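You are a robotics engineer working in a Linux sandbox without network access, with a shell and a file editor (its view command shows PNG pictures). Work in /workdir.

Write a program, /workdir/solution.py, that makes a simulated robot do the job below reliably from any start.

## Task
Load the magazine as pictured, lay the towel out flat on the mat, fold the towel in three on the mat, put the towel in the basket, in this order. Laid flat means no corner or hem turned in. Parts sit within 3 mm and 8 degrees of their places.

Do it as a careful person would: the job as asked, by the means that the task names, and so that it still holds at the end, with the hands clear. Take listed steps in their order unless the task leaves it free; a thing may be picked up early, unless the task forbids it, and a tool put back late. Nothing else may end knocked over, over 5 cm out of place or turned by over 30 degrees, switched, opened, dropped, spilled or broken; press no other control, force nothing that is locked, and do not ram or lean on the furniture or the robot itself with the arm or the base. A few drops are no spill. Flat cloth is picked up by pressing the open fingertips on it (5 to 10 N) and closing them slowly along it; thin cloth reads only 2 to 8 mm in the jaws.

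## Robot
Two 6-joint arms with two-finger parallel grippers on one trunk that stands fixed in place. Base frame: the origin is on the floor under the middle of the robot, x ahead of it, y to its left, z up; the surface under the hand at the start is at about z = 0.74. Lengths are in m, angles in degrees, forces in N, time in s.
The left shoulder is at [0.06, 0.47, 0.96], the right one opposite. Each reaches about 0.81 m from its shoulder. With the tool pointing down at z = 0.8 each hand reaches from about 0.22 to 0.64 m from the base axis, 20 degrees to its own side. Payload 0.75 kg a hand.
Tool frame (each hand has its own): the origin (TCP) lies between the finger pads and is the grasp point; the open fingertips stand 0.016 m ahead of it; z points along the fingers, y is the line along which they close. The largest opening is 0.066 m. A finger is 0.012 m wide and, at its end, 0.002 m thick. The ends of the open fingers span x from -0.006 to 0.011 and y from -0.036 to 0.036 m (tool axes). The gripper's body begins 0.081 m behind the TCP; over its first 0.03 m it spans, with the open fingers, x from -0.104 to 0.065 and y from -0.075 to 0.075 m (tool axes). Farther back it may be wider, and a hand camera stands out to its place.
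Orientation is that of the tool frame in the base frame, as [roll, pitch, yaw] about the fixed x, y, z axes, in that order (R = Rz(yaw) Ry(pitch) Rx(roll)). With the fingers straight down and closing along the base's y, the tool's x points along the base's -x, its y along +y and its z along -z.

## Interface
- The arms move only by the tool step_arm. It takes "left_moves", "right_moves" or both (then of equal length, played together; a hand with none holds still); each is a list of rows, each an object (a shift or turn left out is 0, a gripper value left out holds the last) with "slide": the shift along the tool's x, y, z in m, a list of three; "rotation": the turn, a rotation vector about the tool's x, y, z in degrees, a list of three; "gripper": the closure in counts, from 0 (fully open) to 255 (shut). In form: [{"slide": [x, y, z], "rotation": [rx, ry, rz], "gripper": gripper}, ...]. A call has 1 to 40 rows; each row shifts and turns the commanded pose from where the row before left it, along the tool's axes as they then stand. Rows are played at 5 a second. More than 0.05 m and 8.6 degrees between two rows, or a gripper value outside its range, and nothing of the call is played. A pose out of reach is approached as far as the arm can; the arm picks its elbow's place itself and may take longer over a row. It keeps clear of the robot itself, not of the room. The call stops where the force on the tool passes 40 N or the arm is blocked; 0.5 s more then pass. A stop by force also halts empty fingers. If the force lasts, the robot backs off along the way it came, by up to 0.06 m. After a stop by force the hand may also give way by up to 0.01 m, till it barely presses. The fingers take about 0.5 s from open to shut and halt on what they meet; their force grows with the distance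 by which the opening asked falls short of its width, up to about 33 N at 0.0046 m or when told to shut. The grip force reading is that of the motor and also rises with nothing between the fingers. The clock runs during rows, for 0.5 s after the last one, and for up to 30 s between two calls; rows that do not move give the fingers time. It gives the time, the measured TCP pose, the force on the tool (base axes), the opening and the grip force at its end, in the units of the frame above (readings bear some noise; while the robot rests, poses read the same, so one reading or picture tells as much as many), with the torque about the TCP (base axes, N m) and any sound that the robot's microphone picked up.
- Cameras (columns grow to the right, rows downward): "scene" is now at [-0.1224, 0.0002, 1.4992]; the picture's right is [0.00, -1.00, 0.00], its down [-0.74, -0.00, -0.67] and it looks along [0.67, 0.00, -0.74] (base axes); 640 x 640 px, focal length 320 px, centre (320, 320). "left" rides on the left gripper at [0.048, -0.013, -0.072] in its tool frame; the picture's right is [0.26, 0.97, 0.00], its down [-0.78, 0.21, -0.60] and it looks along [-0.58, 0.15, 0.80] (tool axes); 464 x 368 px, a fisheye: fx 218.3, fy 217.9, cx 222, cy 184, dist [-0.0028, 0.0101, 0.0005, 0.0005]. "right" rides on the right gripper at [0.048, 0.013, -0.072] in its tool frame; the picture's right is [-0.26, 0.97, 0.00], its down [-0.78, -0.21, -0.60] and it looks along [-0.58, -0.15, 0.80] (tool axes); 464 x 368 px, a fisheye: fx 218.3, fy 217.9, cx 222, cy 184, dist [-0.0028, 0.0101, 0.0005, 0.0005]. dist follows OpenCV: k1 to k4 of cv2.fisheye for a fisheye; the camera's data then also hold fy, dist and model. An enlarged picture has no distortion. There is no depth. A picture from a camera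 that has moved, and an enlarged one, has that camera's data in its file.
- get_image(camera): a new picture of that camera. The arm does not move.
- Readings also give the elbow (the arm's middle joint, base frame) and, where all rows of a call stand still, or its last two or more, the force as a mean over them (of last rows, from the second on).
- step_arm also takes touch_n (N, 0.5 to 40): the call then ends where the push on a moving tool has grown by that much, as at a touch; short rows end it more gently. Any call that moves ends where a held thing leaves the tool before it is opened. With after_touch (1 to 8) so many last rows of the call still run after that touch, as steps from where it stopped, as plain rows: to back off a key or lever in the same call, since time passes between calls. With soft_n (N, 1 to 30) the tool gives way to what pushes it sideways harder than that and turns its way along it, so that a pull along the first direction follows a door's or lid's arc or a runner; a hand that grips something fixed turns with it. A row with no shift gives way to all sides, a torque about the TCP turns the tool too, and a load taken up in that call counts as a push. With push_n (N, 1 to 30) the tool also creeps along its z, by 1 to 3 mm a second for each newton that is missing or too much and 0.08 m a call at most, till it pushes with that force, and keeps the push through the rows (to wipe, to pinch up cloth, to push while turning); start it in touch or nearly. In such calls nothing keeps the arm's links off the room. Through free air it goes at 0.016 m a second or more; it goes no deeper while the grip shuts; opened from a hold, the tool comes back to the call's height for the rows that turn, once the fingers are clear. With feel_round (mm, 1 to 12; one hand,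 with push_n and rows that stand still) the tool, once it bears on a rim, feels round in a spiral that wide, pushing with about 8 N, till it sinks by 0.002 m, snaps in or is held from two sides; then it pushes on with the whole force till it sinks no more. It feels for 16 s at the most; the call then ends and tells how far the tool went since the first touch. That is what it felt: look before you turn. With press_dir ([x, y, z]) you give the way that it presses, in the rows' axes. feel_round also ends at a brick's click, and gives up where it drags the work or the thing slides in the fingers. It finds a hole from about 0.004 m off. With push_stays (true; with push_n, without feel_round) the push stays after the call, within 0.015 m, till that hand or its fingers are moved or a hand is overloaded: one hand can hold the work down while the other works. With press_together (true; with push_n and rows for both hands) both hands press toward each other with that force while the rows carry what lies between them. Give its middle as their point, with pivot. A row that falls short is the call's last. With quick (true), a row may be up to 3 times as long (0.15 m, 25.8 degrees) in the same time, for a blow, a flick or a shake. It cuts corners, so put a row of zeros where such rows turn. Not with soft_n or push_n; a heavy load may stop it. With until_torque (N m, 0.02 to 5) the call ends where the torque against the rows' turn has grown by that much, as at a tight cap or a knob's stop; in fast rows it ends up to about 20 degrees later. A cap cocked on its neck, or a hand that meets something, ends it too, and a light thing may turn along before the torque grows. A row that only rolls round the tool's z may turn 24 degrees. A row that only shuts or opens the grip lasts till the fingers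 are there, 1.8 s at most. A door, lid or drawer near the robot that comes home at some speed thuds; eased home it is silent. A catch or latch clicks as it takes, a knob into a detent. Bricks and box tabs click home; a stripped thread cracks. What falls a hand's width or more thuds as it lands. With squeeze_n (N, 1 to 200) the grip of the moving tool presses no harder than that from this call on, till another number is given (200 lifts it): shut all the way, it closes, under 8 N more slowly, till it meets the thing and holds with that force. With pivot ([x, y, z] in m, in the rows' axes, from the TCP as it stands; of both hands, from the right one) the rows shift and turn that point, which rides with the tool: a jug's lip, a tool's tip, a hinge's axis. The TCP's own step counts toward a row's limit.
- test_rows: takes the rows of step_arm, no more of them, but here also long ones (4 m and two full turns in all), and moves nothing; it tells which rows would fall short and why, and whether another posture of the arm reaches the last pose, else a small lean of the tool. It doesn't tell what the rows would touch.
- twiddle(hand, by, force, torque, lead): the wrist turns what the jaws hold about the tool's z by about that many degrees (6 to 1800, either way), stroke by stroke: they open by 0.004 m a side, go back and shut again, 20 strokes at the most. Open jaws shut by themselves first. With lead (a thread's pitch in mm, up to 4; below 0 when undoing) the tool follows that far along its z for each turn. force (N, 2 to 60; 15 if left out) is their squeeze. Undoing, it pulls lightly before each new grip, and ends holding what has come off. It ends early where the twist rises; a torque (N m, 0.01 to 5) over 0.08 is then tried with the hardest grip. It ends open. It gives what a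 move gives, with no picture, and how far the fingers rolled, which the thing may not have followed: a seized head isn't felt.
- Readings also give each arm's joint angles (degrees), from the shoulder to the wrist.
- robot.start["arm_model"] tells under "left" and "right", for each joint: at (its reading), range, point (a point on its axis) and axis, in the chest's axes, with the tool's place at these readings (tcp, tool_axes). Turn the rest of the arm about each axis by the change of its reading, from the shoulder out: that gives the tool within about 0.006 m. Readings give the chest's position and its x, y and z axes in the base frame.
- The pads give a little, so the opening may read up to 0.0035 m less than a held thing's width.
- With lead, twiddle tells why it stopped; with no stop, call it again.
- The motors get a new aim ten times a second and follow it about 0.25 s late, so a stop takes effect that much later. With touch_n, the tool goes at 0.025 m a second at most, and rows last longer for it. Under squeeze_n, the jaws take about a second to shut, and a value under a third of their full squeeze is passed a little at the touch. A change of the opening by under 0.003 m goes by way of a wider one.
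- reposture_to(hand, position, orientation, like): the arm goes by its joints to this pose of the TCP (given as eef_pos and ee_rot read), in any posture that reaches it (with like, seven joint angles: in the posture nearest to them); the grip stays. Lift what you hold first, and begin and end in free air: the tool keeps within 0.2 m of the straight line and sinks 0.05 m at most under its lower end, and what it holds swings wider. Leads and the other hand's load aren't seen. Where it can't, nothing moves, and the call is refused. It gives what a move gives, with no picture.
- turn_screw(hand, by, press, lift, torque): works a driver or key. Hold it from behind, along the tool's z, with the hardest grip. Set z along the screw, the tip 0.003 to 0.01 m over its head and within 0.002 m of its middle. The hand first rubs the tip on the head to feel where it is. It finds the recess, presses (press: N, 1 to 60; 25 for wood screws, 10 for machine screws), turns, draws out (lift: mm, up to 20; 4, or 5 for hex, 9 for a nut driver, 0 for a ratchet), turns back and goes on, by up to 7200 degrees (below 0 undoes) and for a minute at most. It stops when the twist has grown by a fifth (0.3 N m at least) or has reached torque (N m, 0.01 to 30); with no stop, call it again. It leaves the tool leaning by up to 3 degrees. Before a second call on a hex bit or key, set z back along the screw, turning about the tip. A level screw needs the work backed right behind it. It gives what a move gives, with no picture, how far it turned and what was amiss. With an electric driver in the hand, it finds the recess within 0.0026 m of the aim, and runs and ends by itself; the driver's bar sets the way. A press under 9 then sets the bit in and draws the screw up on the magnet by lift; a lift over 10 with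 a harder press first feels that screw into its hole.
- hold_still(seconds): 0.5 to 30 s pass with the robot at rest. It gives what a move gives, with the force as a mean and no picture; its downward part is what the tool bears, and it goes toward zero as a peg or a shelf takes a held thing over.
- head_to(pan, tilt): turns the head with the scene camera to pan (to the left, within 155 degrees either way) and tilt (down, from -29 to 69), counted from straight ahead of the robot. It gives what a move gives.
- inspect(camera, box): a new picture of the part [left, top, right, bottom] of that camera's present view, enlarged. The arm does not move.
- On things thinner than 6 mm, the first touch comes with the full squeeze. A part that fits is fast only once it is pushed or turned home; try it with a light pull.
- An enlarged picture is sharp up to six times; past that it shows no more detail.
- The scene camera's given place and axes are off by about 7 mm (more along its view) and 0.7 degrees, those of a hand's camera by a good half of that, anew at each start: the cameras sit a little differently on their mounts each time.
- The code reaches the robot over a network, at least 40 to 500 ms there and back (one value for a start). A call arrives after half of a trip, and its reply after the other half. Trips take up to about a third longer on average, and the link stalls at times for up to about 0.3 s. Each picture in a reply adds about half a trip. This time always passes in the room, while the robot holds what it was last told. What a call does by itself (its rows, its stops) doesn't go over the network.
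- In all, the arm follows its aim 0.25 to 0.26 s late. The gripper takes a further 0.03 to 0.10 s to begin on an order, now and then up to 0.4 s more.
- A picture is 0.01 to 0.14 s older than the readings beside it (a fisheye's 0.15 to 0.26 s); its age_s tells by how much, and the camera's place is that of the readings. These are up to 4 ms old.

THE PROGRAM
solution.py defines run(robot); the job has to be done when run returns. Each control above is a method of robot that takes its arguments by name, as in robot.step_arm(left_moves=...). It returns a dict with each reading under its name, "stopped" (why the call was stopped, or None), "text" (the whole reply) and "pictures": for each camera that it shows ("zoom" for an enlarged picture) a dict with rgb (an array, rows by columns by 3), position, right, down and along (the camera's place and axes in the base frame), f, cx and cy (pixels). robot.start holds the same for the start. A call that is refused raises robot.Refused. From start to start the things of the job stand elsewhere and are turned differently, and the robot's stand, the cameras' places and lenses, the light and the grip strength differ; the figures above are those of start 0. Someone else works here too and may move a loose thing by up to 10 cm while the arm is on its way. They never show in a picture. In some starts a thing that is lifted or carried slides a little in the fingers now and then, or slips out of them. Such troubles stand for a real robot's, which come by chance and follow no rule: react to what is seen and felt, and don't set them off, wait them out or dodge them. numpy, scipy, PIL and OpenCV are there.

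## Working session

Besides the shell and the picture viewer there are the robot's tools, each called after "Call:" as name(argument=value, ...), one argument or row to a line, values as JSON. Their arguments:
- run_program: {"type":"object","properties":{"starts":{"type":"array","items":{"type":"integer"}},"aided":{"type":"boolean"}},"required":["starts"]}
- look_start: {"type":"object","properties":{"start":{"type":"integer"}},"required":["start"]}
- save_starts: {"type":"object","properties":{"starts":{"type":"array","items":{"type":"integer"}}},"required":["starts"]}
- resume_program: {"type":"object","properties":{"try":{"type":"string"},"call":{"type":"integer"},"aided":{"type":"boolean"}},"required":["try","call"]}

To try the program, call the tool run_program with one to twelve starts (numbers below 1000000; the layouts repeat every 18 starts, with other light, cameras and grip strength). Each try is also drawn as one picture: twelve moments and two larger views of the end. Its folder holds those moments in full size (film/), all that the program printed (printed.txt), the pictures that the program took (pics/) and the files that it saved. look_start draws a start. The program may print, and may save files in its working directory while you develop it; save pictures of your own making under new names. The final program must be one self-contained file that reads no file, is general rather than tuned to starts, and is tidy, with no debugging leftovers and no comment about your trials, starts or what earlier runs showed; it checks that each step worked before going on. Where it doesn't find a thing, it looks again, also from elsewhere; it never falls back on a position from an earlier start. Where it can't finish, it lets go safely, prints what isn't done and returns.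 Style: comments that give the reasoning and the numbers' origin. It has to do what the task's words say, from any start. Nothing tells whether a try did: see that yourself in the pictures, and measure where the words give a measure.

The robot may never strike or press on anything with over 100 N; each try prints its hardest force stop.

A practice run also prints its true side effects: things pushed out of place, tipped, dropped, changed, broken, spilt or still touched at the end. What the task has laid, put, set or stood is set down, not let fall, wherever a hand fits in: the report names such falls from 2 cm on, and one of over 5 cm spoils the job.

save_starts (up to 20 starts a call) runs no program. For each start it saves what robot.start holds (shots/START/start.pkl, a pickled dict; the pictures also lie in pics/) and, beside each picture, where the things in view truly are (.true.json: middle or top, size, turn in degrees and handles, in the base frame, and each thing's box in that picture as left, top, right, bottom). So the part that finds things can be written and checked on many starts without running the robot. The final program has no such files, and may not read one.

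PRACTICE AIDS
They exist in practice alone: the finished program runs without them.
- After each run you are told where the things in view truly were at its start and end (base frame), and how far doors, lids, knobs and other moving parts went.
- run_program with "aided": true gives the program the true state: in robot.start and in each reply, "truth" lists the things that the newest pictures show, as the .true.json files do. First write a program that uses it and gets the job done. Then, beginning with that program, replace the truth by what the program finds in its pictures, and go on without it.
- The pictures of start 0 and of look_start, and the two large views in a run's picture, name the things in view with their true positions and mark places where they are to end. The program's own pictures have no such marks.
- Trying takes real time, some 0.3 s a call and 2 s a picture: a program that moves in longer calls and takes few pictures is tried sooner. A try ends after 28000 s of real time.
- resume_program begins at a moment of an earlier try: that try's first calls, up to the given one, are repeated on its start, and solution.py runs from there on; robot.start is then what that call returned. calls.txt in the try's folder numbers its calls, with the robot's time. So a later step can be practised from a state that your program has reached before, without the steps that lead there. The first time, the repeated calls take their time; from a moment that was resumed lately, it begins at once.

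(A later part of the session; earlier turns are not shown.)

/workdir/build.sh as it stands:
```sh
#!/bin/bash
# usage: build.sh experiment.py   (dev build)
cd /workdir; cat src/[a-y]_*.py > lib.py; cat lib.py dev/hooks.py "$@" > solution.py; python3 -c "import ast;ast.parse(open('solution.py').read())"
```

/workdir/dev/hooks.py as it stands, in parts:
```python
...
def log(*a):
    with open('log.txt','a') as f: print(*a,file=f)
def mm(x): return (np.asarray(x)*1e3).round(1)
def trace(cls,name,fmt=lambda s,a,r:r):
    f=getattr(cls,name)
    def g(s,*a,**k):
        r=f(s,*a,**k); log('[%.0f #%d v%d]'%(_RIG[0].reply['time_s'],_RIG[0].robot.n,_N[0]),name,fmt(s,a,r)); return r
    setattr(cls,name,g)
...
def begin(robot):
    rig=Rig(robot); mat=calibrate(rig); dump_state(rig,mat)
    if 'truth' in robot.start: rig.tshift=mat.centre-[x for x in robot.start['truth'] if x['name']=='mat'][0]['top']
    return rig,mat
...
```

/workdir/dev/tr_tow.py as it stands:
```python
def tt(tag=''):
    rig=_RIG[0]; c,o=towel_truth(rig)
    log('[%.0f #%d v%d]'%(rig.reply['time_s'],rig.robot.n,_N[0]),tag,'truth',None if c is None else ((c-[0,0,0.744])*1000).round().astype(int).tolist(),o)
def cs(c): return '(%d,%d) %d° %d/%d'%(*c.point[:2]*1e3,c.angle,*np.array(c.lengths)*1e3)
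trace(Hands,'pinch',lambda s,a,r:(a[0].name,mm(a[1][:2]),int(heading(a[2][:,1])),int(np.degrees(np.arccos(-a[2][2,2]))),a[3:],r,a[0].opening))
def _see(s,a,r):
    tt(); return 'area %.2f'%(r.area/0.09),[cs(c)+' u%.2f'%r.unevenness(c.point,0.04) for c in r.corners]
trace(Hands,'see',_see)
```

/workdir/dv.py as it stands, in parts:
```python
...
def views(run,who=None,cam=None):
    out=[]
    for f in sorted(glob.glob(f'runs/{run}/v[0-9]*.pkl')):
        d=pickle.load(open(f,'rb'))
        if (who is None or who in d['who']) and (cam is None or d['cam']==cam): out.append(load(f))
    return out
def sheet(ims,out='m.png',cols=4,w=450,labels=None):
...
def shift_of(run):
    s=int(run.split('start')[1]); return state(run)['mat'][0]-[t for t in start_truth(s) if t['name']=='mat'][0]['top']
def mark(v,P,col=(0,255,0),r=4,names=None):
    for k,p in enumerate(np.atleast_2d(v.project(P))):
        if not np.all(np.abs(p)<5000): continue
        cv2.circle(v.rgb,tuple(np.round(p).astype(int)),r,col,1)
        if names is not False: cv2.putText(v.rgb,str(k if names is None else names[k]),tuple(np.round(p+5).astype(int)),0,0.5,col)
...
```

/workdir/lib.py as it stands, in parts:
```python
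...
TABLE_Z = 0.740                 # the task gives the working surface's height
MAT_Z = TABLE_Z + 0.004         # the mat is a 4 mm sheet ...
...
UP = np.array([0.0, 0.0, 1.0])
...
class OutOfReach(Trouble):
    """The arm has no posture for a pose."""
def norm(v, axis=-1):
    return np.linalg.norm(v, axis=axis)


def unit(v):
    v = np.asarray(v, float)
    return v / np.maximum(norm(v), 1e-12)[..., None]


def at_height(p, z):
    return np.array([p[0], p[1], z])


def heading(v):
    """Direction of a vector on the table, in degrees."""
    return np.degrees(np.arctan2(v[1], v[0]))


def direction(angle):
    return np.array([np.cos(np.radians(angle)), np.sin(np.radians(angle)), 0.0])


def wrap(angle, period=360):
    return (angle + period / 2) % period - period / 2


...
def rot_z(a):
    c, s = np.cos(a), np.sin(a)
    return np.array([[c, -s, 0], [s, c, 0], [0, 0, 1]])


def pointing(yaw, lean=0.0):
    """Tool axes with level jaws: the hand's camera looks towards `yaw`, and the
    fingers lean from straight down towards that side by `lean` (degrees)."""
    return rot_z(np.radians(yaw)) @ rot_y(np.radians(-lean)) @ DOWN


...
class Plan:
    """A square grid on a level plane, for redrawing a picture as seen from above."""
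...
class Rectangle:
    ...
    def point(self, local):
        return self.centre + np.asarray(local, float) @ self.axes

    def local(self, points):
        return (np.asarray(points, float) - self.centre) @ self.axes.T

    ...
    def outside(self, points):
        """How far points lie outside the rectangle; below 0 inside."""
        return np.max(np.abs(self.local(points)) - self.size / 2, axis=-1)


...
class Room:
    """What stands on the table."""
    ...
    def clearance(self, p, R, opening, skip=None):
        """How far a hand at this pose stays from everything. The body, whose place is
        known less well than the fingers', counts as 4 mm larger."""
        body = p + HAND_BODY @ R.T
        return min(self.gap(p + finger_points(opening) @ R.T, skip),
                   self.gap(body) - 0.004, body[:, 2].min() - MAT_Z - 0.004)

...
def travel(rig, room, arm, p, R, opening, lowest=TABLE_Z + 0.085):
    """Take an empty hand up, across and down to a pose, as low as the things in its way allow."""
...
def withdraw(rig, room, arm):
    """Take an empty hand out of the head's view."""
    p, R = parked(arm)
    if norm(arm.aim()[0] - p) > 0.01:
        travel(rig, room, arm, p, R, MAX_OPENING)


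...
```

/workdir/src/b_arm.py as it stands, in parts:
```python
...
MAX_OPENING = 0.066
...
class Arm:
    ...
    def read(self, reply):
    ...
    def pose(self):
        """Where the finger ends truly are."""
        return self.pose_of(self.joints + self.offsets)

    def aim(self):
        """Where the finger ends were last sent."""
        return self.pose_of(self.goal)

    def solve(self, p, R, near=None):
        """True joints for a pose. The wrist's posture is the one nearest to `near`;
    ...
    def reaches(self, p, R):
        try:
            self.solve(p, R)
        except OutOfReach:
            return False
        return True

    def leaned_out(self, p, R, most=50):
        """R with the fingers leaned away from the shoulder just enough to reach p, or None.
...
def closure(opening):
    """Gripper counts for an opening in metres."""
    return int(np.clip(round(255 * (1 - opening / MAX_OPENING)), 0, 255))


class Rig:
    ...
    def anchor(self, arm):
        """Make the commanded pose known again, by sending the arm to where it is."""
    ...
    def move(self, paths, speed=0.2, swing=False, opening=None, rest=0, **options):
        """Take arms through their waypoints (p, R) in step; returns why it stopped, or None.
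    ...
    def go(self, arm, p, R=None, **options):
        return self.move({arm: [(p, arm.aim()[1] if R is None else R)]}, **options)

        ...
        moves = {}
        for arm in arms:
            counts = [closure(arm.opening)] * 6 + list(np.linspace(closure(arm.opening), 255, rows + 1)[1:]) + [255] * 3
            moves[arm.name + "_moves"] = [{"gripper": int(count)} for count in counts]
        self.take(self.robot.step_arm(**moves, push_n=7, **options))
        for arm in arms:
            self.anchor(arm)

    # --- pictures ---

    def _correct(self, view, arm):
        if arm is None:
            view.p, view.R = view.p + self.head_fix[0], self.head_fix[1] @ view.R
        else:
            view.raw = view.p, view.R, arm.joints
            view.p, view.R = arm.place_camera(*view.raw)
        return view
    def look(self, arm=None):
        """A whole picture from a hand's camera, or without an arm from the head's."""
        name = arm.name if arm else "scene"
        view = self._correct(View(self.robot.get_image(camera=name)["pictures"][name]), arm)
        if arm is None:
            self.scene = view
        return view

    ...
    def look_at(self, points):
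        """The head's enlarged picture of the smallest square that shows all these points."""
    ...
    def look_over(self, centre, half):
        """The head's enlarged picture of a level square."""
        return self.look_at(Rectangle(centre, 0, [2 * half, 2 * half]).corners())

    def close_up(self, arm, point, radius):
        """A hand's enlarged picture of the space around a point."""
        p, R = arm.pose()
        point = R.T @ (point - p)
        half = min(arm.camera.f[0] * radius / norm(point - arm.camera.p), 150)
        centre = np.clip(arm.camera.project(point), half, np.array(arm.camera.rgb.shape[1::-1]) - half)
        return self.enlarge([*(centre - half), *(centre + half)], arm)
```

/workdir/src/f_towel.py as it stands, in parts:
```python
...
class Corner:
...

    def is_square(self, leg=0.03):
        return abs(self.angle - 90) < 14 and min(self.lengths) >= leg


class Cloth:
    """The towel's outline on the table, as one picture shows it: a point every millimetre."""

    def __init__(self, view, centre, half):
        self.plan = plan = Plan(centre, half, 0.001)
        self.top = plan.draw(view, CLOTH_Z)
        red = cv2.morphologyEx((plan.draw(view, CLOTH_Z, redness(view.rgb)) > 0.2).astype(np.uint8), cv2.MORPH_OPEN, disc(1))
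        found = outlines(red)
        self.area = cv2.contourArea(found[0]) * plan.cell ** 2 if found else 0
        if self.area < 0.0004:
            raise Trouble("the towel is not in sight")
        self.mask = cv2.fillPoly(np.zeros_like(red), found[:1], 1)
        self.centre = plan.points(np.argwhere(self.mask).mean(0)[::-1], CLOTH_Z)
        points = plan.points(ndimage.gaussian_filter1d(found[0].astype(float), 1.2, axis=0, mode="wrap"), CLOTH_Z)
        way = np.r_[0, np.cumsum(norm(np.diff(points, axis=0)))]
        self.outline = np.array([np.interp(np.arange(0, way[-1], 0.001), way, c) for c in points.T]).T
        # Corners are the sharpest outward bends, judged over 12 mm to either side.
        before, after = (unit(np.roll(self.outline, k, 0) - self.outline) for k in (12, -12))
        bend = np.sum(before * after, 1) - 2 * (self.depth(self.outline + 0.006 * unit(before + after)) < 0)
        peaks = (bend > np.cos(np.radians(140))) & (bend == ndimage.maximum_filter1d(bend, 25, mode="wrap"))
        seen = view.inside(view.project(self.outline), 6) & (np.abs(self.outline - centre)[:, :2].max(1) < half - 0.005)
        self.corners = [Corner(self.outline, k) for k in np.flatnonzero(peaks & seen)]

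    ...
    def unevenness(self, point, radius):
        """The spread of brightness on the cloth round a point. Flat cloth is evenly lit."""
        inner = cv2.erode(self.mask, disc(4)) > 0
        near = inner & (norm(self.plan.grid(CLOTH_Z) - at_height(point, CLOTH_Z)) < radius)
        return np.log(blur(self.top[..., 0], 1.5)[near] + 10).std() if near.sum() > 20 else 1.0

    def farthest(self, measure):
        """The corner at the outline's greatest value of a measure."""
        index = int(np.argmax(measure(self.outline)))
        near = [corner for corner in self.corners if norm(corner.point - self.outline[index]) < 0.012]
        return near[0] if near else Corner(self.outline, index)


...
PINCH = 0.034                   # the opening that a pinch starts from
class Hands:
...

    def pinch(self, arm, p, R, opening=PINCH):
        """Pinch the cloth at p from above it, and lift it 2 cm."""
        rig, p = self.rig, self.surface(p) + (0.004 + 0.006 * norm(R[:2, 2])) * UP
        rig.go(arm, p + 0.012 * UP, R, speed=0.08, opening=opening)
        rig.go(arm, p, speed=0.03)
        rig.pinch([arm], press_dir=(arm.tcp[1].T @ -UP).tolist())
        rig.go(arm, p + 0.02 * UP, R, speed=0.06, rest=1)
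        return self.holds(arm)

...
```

View /workdir/m.png

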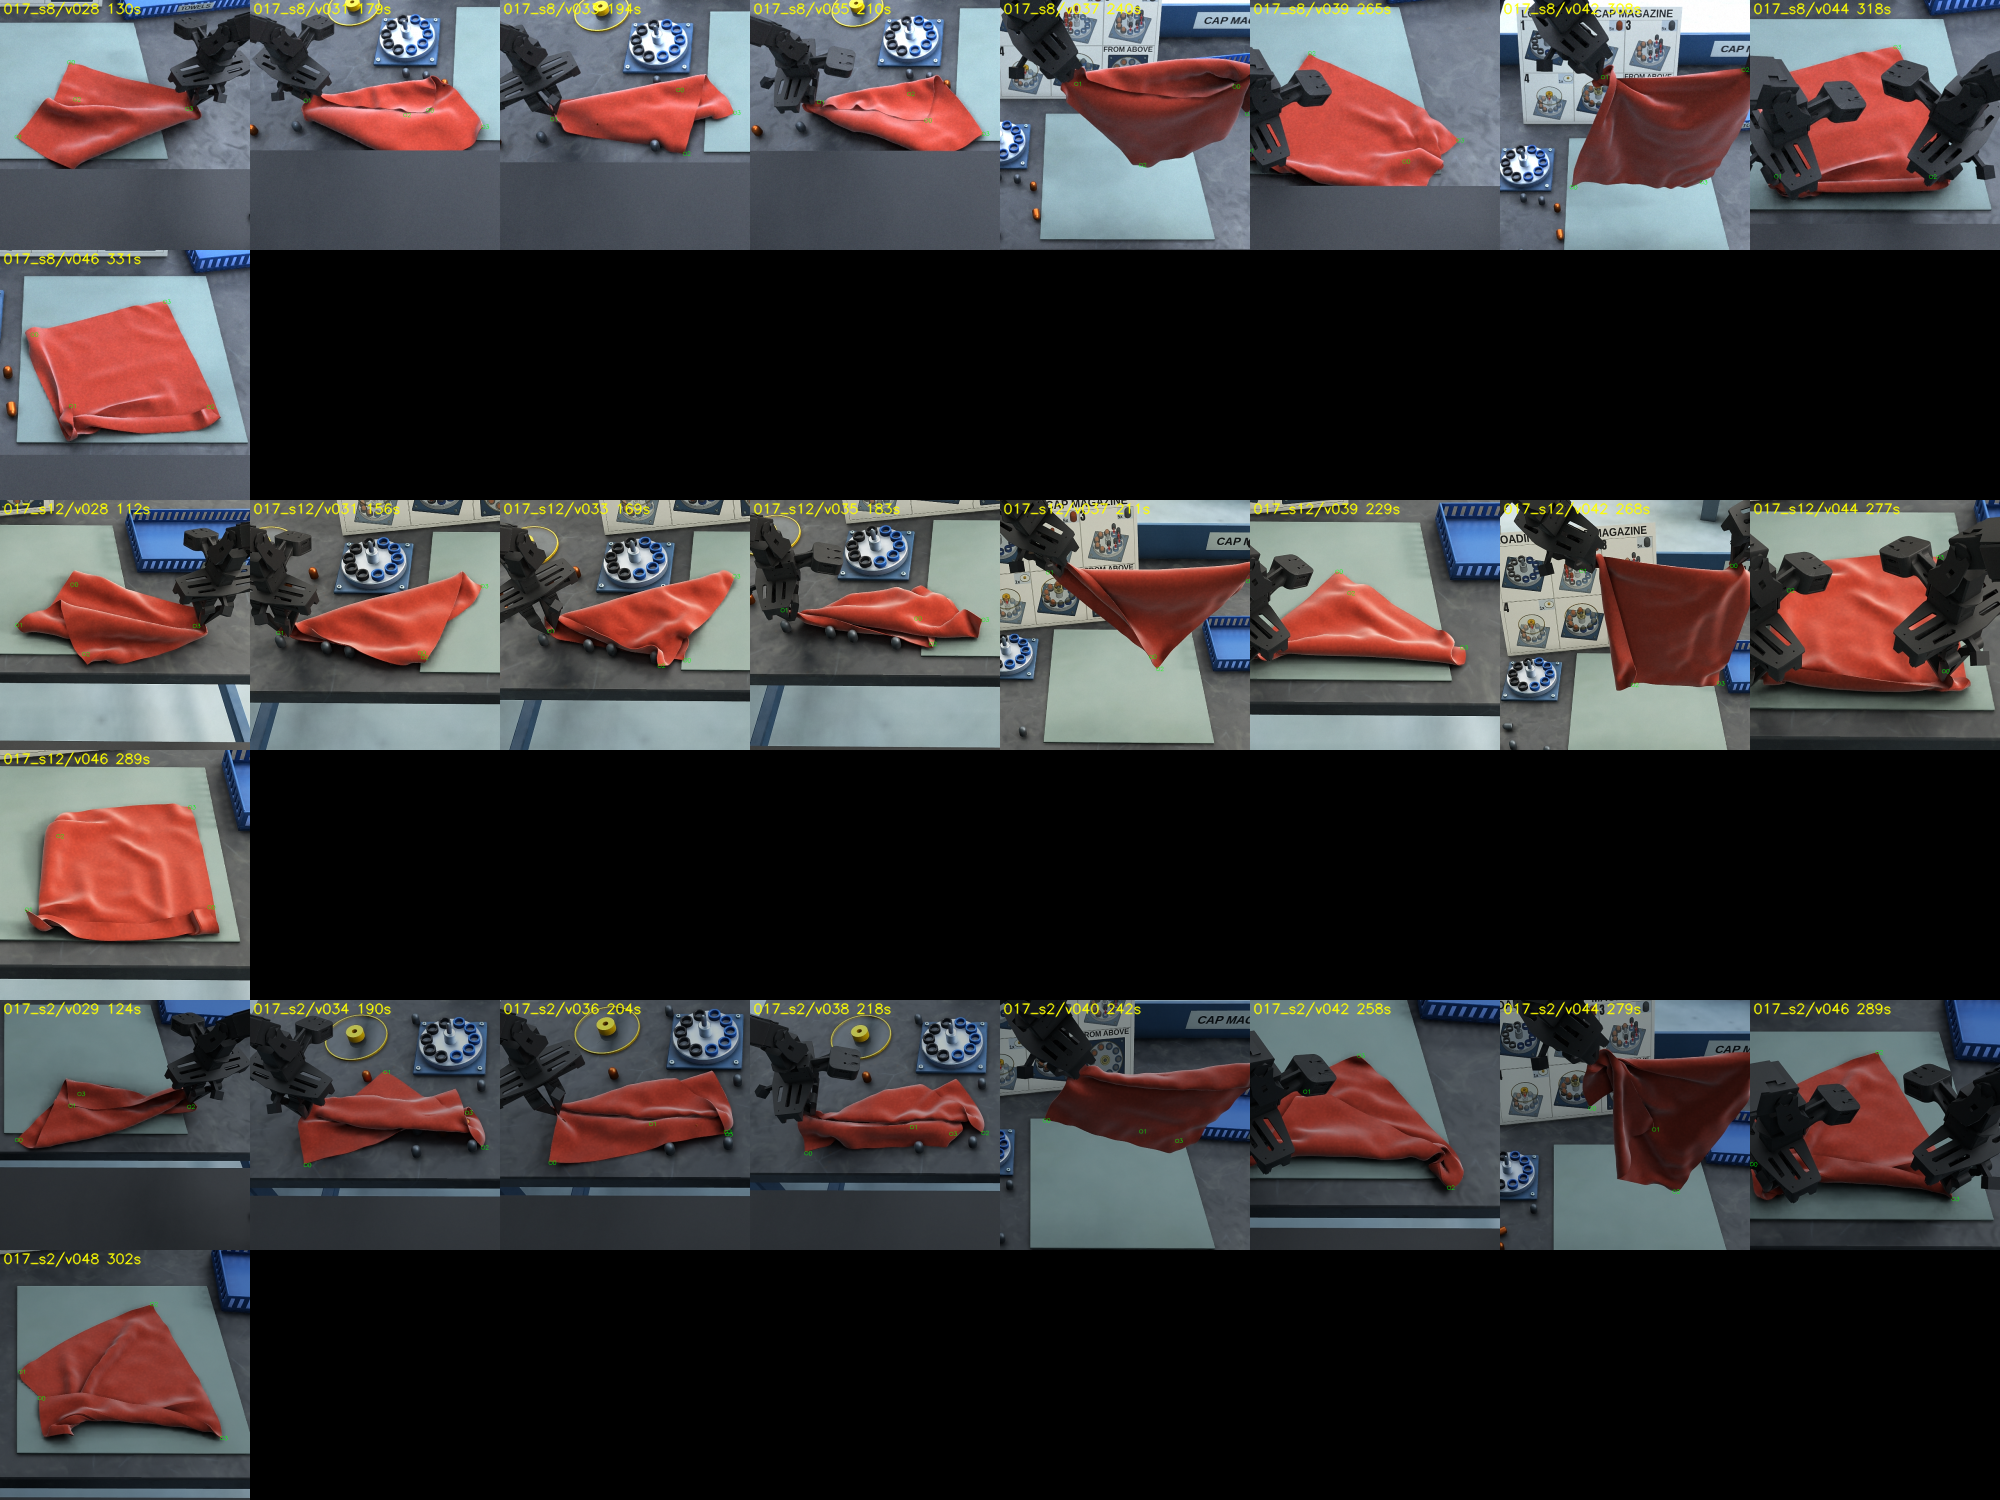

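```bash
cd /workdir; python3 - <<'E'
f='src/b_arm.py'; s=open(f).read()
a=s.index('    def pinch(self'); b=s.index('    # --- pictures ---')
s=s[:a]+'''    def stroke(self, arm, opening, shift, force):
        """Press the finger ends down with `force`, then change the opening in 2 s while the hand
        shifts. This is the task's way to pinch cloth, and, opening, it smooths the pleat out again."""
        first = arm.opening
        for _ in range(3):      # the robot may stop early, when cloth slips between the jaws
            share = np.clip((arm.opening - opening) / (first - opening), 0.1, 1)
            counts = np.linspace(closure(arm.opening), closure(opening), int(np.ceil(10 * share)) + 1).astype(int)
            slide = (arm.tcp[1].T @ shift * share / (len(counts) - 1)).tolist()
            rows = ([{"slide": [0.0, 0.0, 0.0]}] * 6 + [{"slide": slide, "gripper": int(count)} for count in counts[1:]]
                    + [{"slide": [0.0, 0.0, 0.0]}] * 3)
            reply = self.take(self.robot.step_arm(**{arm.name + "_moves": rows}, push_n=force,
                                                  press_dir=(arm.tcp[1].T @ -UP).tolist()))
            if not reply["stopped"]:
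                break
        self.anchor(arm)

'''+s[b:]
open(f,'w').write(s)
f='src/f_towel.py'; s=open(f).read()
a=s.index('PINCH = ')
s=s[:a]+'''PINCH = 0.036                   # the opening that a pinch starts from
MARGIN = 0.007                  # from a finger end's middle to the hem: half its width and 1 mm


class Grip:
    """How a hand has pinched the cloth."""

    def __init__(self, R, opening, inward):
        self.R, self.opening = R, opening
        # The closing direction, from the finger on the towel's side to the one at its edge.
        self.outward = unit(at_height(R[:, 1], 0)) * -np.sign(R[:, 1] @ inward)


class Hands:
    """Pinching, carrying and laying cloth."""

    def __init__(self, rig, room):
        self.rig, self.room, self.mat = rig, room, room.mat
        self.left, self.right = rig.arms
        self.grips = {}

    def other(self, arm):
        return self.right if arm is self.left else self.left

    def surface(self, p):
        return at_height(p, MAT_Z if self.mat.outside(p) < 0 else TABLE_Z)

    def see(self):
        """The towel as the head sees it: first found, then enlarged."""
        rough = Cloth(self.rig.look(), self.mat.centre * [1, 0, 1] + [0, -0.1, 0], 0.65, 0.003)
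        low, high = rough.outline.min(0), rough.outline.max(0)
        centre, half = (low + high) / 2, (high - low).max() / 2 + 0.03
        return Cloth(self.rig.look_over(centre, half), centre, half + 0.02)

    def stance(self, arm, p, closing, slack=0, opening=PINCH):
        """Tool axes for level jaws that close along the heading `closing`, give or take `slack`
        degrees, as upright as reach and room allow; None if there are none."""
        outward, options = heading(p - arm.shoulder), []
        for lean in range(0, 49, 4):
            for off in range(-slack, slack + 1, 15):
                for yaw in (closing + off + 90, closing + off - 90):
                    options.append((lean + 0.5 * abs(off) + 0.1 * abs(wrap(yaw - outward)), yaw, lean))
        for _, yaw, lean in sorted(options):
            R = pointing(yaw, lean)
            if (all(arm.reaches(p + step, R) for step in (0.015 * direction(outward), 0.05 * UP))
                    and abs(arm.solve(p, R)[4]) > np.radians(8) and self.room.clearance(p, R, opening) > 0.004):
                return R
        return None

    def holds(self, arm):
        """Thin cloth reads 2 to 8 mm in the jaws, and empty jaws 0."""
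        return 0.0008 < arm.opening < 0.016

    def hover(self, arm, p, R):
        """Bring an empty hand over a place and look at the cloth there."""
        travel(self.rig, self.room, arm, p + 0.05 * UP, R, MAX_OPENING, TABLE_Z + 0.11)
        return Cloth(self.rig.close_up(arm, p, 0.085), p, 0.075)

    def pinch(self, arm, p, grip):
        """Pinch the cloth at p from above, and lift it 2 cm. The finger on the towel's side
        stays where it is, so that the rest of the towel is not pulled."""
        rig, p = self.rig, self.surface(p) + (0.004 + 0.006 * norm(grip.R[:2, 2])) * UP
        shift = -grip.opening / 2 * grip.outward
        rig.go(arm, p + 0.012 * UP, grip.R, speed=0.08, opening=grip.opening)
        rig.go(arm, p, speed=0.03)
        rig.stroke(arm, 0.0, shift, 7)
        rig.go(arm, p + shift + 0.02 * UP, grip.R, speed=0.06, rest=1)
        if self.holds(arm):
            self.grips[arm] = grip
        return self.holds(arm)

    def take(self, arm, corner, closing=None, slack=90, along=0.0):
        """Pinch a corner, as the hand's own camera sees it, or its first leg `along` from it.
        Each new attempt takes more cloth."""
        closing = heading(corner.inward) if closing is None else closing

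        def place(R, opening):
            if abs(corner.angle - 90) > 25 and not along:
                return corner.point + (MARGIN + opening / 2) * corner.inward
            across = unit(corner.legs[1] - (corner.legs[1] @ corner.legs[0]) * corner.legs[0])
            insets = [abs(leg @ R[:, 1]) * opening / 2 + MARGIN for leg in (corner.legs[0], across)]
            return corner.point + max(insets[0], along) * corner.legs[0] + insets[1] * (across if along else corner.legs[1])

        for opening in (PINCH, PINCH + 0.01, PINCH + 0.02):
            R = self.stance(arm, self.surface(place(pointing(closing + 90), opening)), closing, slack, opening)
            if R is None:
                return False
            seen = self.hover(arm, place(R, opening), R).corners
            near = [c for c in seen if norm(c.point - corner.point) < 0.03 and c.inward @ corner.inward > 0.7]
            if near:
                corner = min(near, key=lambda c: norm(c.point - corner.point)).led_by(corner.legs[0])
            if self.pinch(arm, place(R, opening), Grip(R, opening, corner.inward)):
                return True
        return False

    def let_go(self, *arms, smooth=False):
        """Set the held cloth down, open the fingers and rise. With `smooth` the outer finger
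        strokes the pleat flat, the way it gathered it."""
        rig = self.rig
        rig.move({arm: [(self.surface(arm.aim()[0]) + 0.006 * UP, arm.aim()[1])] for arm in arms}, speed=0.05)
        for arm in arms:
            grip = self.grips.pop(arm)
            if smooth:
                outward = unit(at_height(arm.aim()[1] @ grip.R.T @ grip.outward, 0))
                rig.stroke(arm, grip.opening + 0.006, (grip.opening / 2 + 0.003) * outward, 4)
        if not smooth:
            rig.grip(arms, PINCH, rows=2, rest=1)
        above = {arm: [(arm.aim()[0] + 0.05 * UP, arm.leaned_out(arm.aim()[0] + 0.05 * UP, arm.aim()[1]))] for arm in arms}
        if rig.move(above, speed=0.08):
            rig.move(above, speed=0.08)

    def reaching(self, arm, p, R=None, lean=0):
        """A pose at p with axes R, leaned away from the shoulder as far as it takes to get there."""
        R = arm.leaned_out(p, pointing(heading(p - arm.shoulder), lean) if R is None else R, 96 - lean)
        if R is None:
            raise OutOfReach("the %s arm cannot hold the towel there" % arm.name)
        return p, R

    def trail(self, arm, twist=0):
        """Let the towel hang from one hand, then lay it along the front of the table while
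        moving to that hand's side. The corner farthest from the grip ends up trailing."""
        rig, p = self.rig, arm.aim()[0]
        # The lane passes in front of the magazine and the basket, and in sight beyond the trunk.
        lane = max(self.mat.centre[0] - 0.12, 0.32 if arm is self.left else 0.36)
        end = 0.30 if arm is self.left else -0.34
        rig.move({arm: [self.reaching(arm, at_height(p, TABLE_Z + 0.15))]}, speed=0.15, swing=True)
        span = min(0.48, abs(end - arm.shoulder[1] + arm.side * np.sqrt(0.77 ** 2 - (lane - arm.shoulder[0]) ** 2)))
        path = []
        for forward, height in slope(span, 0.38):
            q = np.array([lane, end - arm.side * forward, TABLE_Z + 0.02 + height])
            path.append(self.reaching(arm, q, pointing(heading(q - arm.shoulder), 140 * height) @ rot_z(np.radians(twist))))
        over = self.reaching(arm, np.array([lane + 0.03, (p[1] + path[0][0][1]) / 2, TABLE_Z + 0.44]), lean=55)
        rig.move({arm: [over, path[0]]}, speed=0.2, swing=True, rest=4)
        rig.move({arm: path[1:]}, speed=0.15)

    def spread(self, middle, width, drop, way, axes=None):
        """With the towel in both hands, `width` apart: let it hang, then lay it away from the robot
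        (way 1) or towards it (-1), till the hands stand on either side of `middle`.
        `axes` are those that the hands are to keep."""
        rig, (ahead, across) = self.rig, self.mat.axes

        def poses(p, height):
            return {arm: self.reaching(arm, at_height(p + arm.side * width / 2 * across, MAT_Z + height), axes and axes[arm])
                    for arm in rig.arms}

        def through(stages, **options):
            rig.move({arm: [stage[arm] for stage in stages] for arm in rig.arms}, **options)

        # The run-up ends where the hanging towel would meet the card or the trunk, or the arms end.
        room = 0.20 - self.mat.local(middle)[0] if way < 0 else middle[0] - 0.23
        for span in np.arange(min(room, drop + 0.07), 0.15, -0.01):
            try:
                stages = [poses(middle - way * back * ahead, 0.015 + height) for back, height in slope(span, drop)]
                break
            except OutOfReach:
                continue
        else:
            raise OutOfReach("the towel cannot be laid there")
        through([{arm: self.reaching(arm, at_height(arm.aim()[0], TABLE_Z + 0.12), axes and arm.aim()[1]) for arm in rig.arms}],
                speed=0.12, swing=axes is None)
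        through([poses(middle - way * span / 2 * ahead, drop + 0.09)], speed=0.15, rest=3)
        rig.look_at([middle + [-way * span / 2, 0.25, drop + 0.15], middle + [-way * span / 2, -0.25, 0]])
        through(stages[:1], speed=0.15, rest=4)
        through(stages[1:], speed=0.12)


def slope(span, drop):
    """(distance to go, height) along a run that lays hanging cloth down. The hand must go
    sideways faster than it sinks, or the cloth piles up under it; the last 3 cm pull it taut."""
    return [(0.03 + (span - 0.03) * share, drop * share) for share in (1, 0.75, 0.5, 0.25, 0)] + [(0, 0)]
'''
s=s.replace('''    def is_square(self, leg=0.03):''','''    def led_by(self, way):
        """This corner, with the leg first that runs more nearly along `way`."""
        if self.legs[0] @ way < self.legs[1] @ way:
            self.legs, self.lengths = self.legs[::-1], self.lengths[::-1]
        return self

    def is_square(self, leg=0.03):''')
s=s.replace('''    def __init__(self, view, centre, half):
        self.plan = plan = Plan(centre, half, 0.001)''','''    def __init__(self, view, centre, half, cell=0.001):
        self.plan = plan = Plan(centre, half, cell)''')
open(f,'w').write(s)
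f='dev/tr_tow.py'; s=open(f).read()
s=s[:s.index('trace(Hands,\'pinch\'')]+'''trace(Hands,'pinch',lambda s,a,r:'%s at %s close %d lean %d open %d -> %s %.1f'%(a[0].name,mm(a[1][:2]),heading(a[2].outward),np.degrees(np.arccos(-a[2].R[2,2])),a[2].opening*1e3,r,a[0].opening*1e3))
'''+s[s.index('def _see'):]
open(f,'w').write(s)
E
cat > dev/e17.py <<'E'
def quality(cl,c): return abs(c.angle-90)/100+3*cl.unevenness(c.point,0.04)-3*min(min(c.lengths),0.05)
def side_corner(cl,A):
    good=[c for c in cl.corners if c.is_square(0.04) and cl.unevenness(c.point,0.04)<0.09 and 0.2<norm(c.point-A)<0.30 and max(l@unit(at_height(A-c.point,0)) for l in c.legs)>0.9]
    return min(good,key=lambda c:quality(cl,c),default=None)
def main(robot):
    rig,mat=begin(robot); rig.look(); room=Room(rig,mat); H=Hands(rig,room); L,Rr=rig.arms
    cl=H.see()
    for c in sorted(cl.corners,key=lambda c:quality(cl,c)):
        if H.take(Rr,c): break
    hold=Rr
    for twist in (0,-60,60):
        H.trail(hold,twist); cl=H.see(); A=hold.pose()[0]
        c=cl.farthest(lambda o:norm(o-A)); log('tip',cs(c),norm(c.point-A))
        B=side_corner(cl,A)
        if B or c.is_square(0.045): break
    free=H.other(hold); far=max(0.55,mat.centre[0]+0.07)
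    if not (B and H.take(free,B.led_by(A-B.point),heading(B.legs[1]),90)):
        c.led_by(c.legs[int(np.argmax(c.lengths))])
        if not H.take(free,c,heading(c.legs[0]),90,np.clip(c.lengths[0]-0.015,0.05,0.08)): return print('no Q')
        d=norm((L.pose()[0]-Rr.pose()[0])[:2]); log('AQ',d)
        H.spread(np.array([far-0.02,mat.centre[1]-0.0,0]),d+0.01,0.24,1); H.let_go(free); withdraw(rig,room,free)
        cl=H.see(); A=hold.pose()[0]; B=side_corner(cl,A) or cl.farthest(lambda o:-o[:,0]); log('B',cs(B),norm(B.point-A))
        if not H.take(free,B.led_by(A-B.point),heading(B.legs[1]),90): return print('no B')
    d=norm((L.pose()[0]-Rr.pose()[0])[:2]); log('AB',d)
    H.spread(np.array([far,mat.centre[1]+0.02,0]),0.25,0.28,1)
    H.let_go(L,Rr); withdraw(rig,room,L); withdraw(rig,room,Rr); cl=H.see(); log('call',rig.robot.n)
    C={a:cl.farthest(lambda o:-o[:,0]+a.side*o[:,1]) for a in rig.arms}
    hem=heading(C[L].point-C[Rr].point); log('hem',hem,[cs(c) for c in C.values()])
    for a in rig.arms:
        if not H.take(a,C[a],hem-90,30): return print('no near',a.name)
    d=norm((L.pose()[0]-Rr.pose()[0])[:2]); log('width',d)
    H.spread(mat.point([-0.15+0.043,0.0]),d,0.27,-1,{a:rot_z(np.radians(mat.yaw+90-hem))@H.grips[a].R for a in rig.arms}); H.see(); log('call',rig.robot.n)
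    H.let_go(L,Rr,smooth=True); withdraw(rig,room,L); withdraw(rig,room,Rr); H.see(); log('call',rig.robot.n)
E
./build.sh dev/tr_tow.py dev/e17.py
cat > sh.py <<'E'
import sys
from dv import *
# usage: sh.py RUN starts cols w who,... [first] [last]
run=sys.argv[1]; starts=sys.argv[2].split(','); cols=int(sys.argv[3]); w=int(sys.argv[4]); whos=sys.argv[5].split(',')
first=int(sys.argv[6]) if len(sys.argv)>6 else 0; last=int(sys.argv[7]) if len(sys.argv)>7 else None
ims=[]
for s in starts:
    r=f'{run}_start{s}'; V=[v for v in views(r) if any(x in v.who for x in whos) and not ('see' in v.who and 'look' in v.who)]
    for v in V:
        t=[t for t in (v.truth or []) if t['name']=='towel']
        if t: mark(v,np.array(t[0]['own_corners'])+shift_of(r),r=5)
    out=V[first:last]
    ims+=out+[np.zeros((10,10,3),np.uint8)]*(-len(out)%cols if len(starts)<7 and len(out)>2 else 0)
sheet(ims,cols=cols,w=w)
E
cat > lg.sh <<'E'
#!/bin/bash
# lg.sh RUN pattern width starts...
r=$1; p=$2; w=$3; shift 3
for s in "$@"; do echo == $s; grep -E "$p" runs/${r}_start$s/log.txt | sed 's/array//g; s/^\[[0-9]* #/[/; s/np.float64//g; s/the commanded pose is now the measured one//' | cut -c1-$w; done
E
chmod +x lg.sh
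```

```text
(no output)
```

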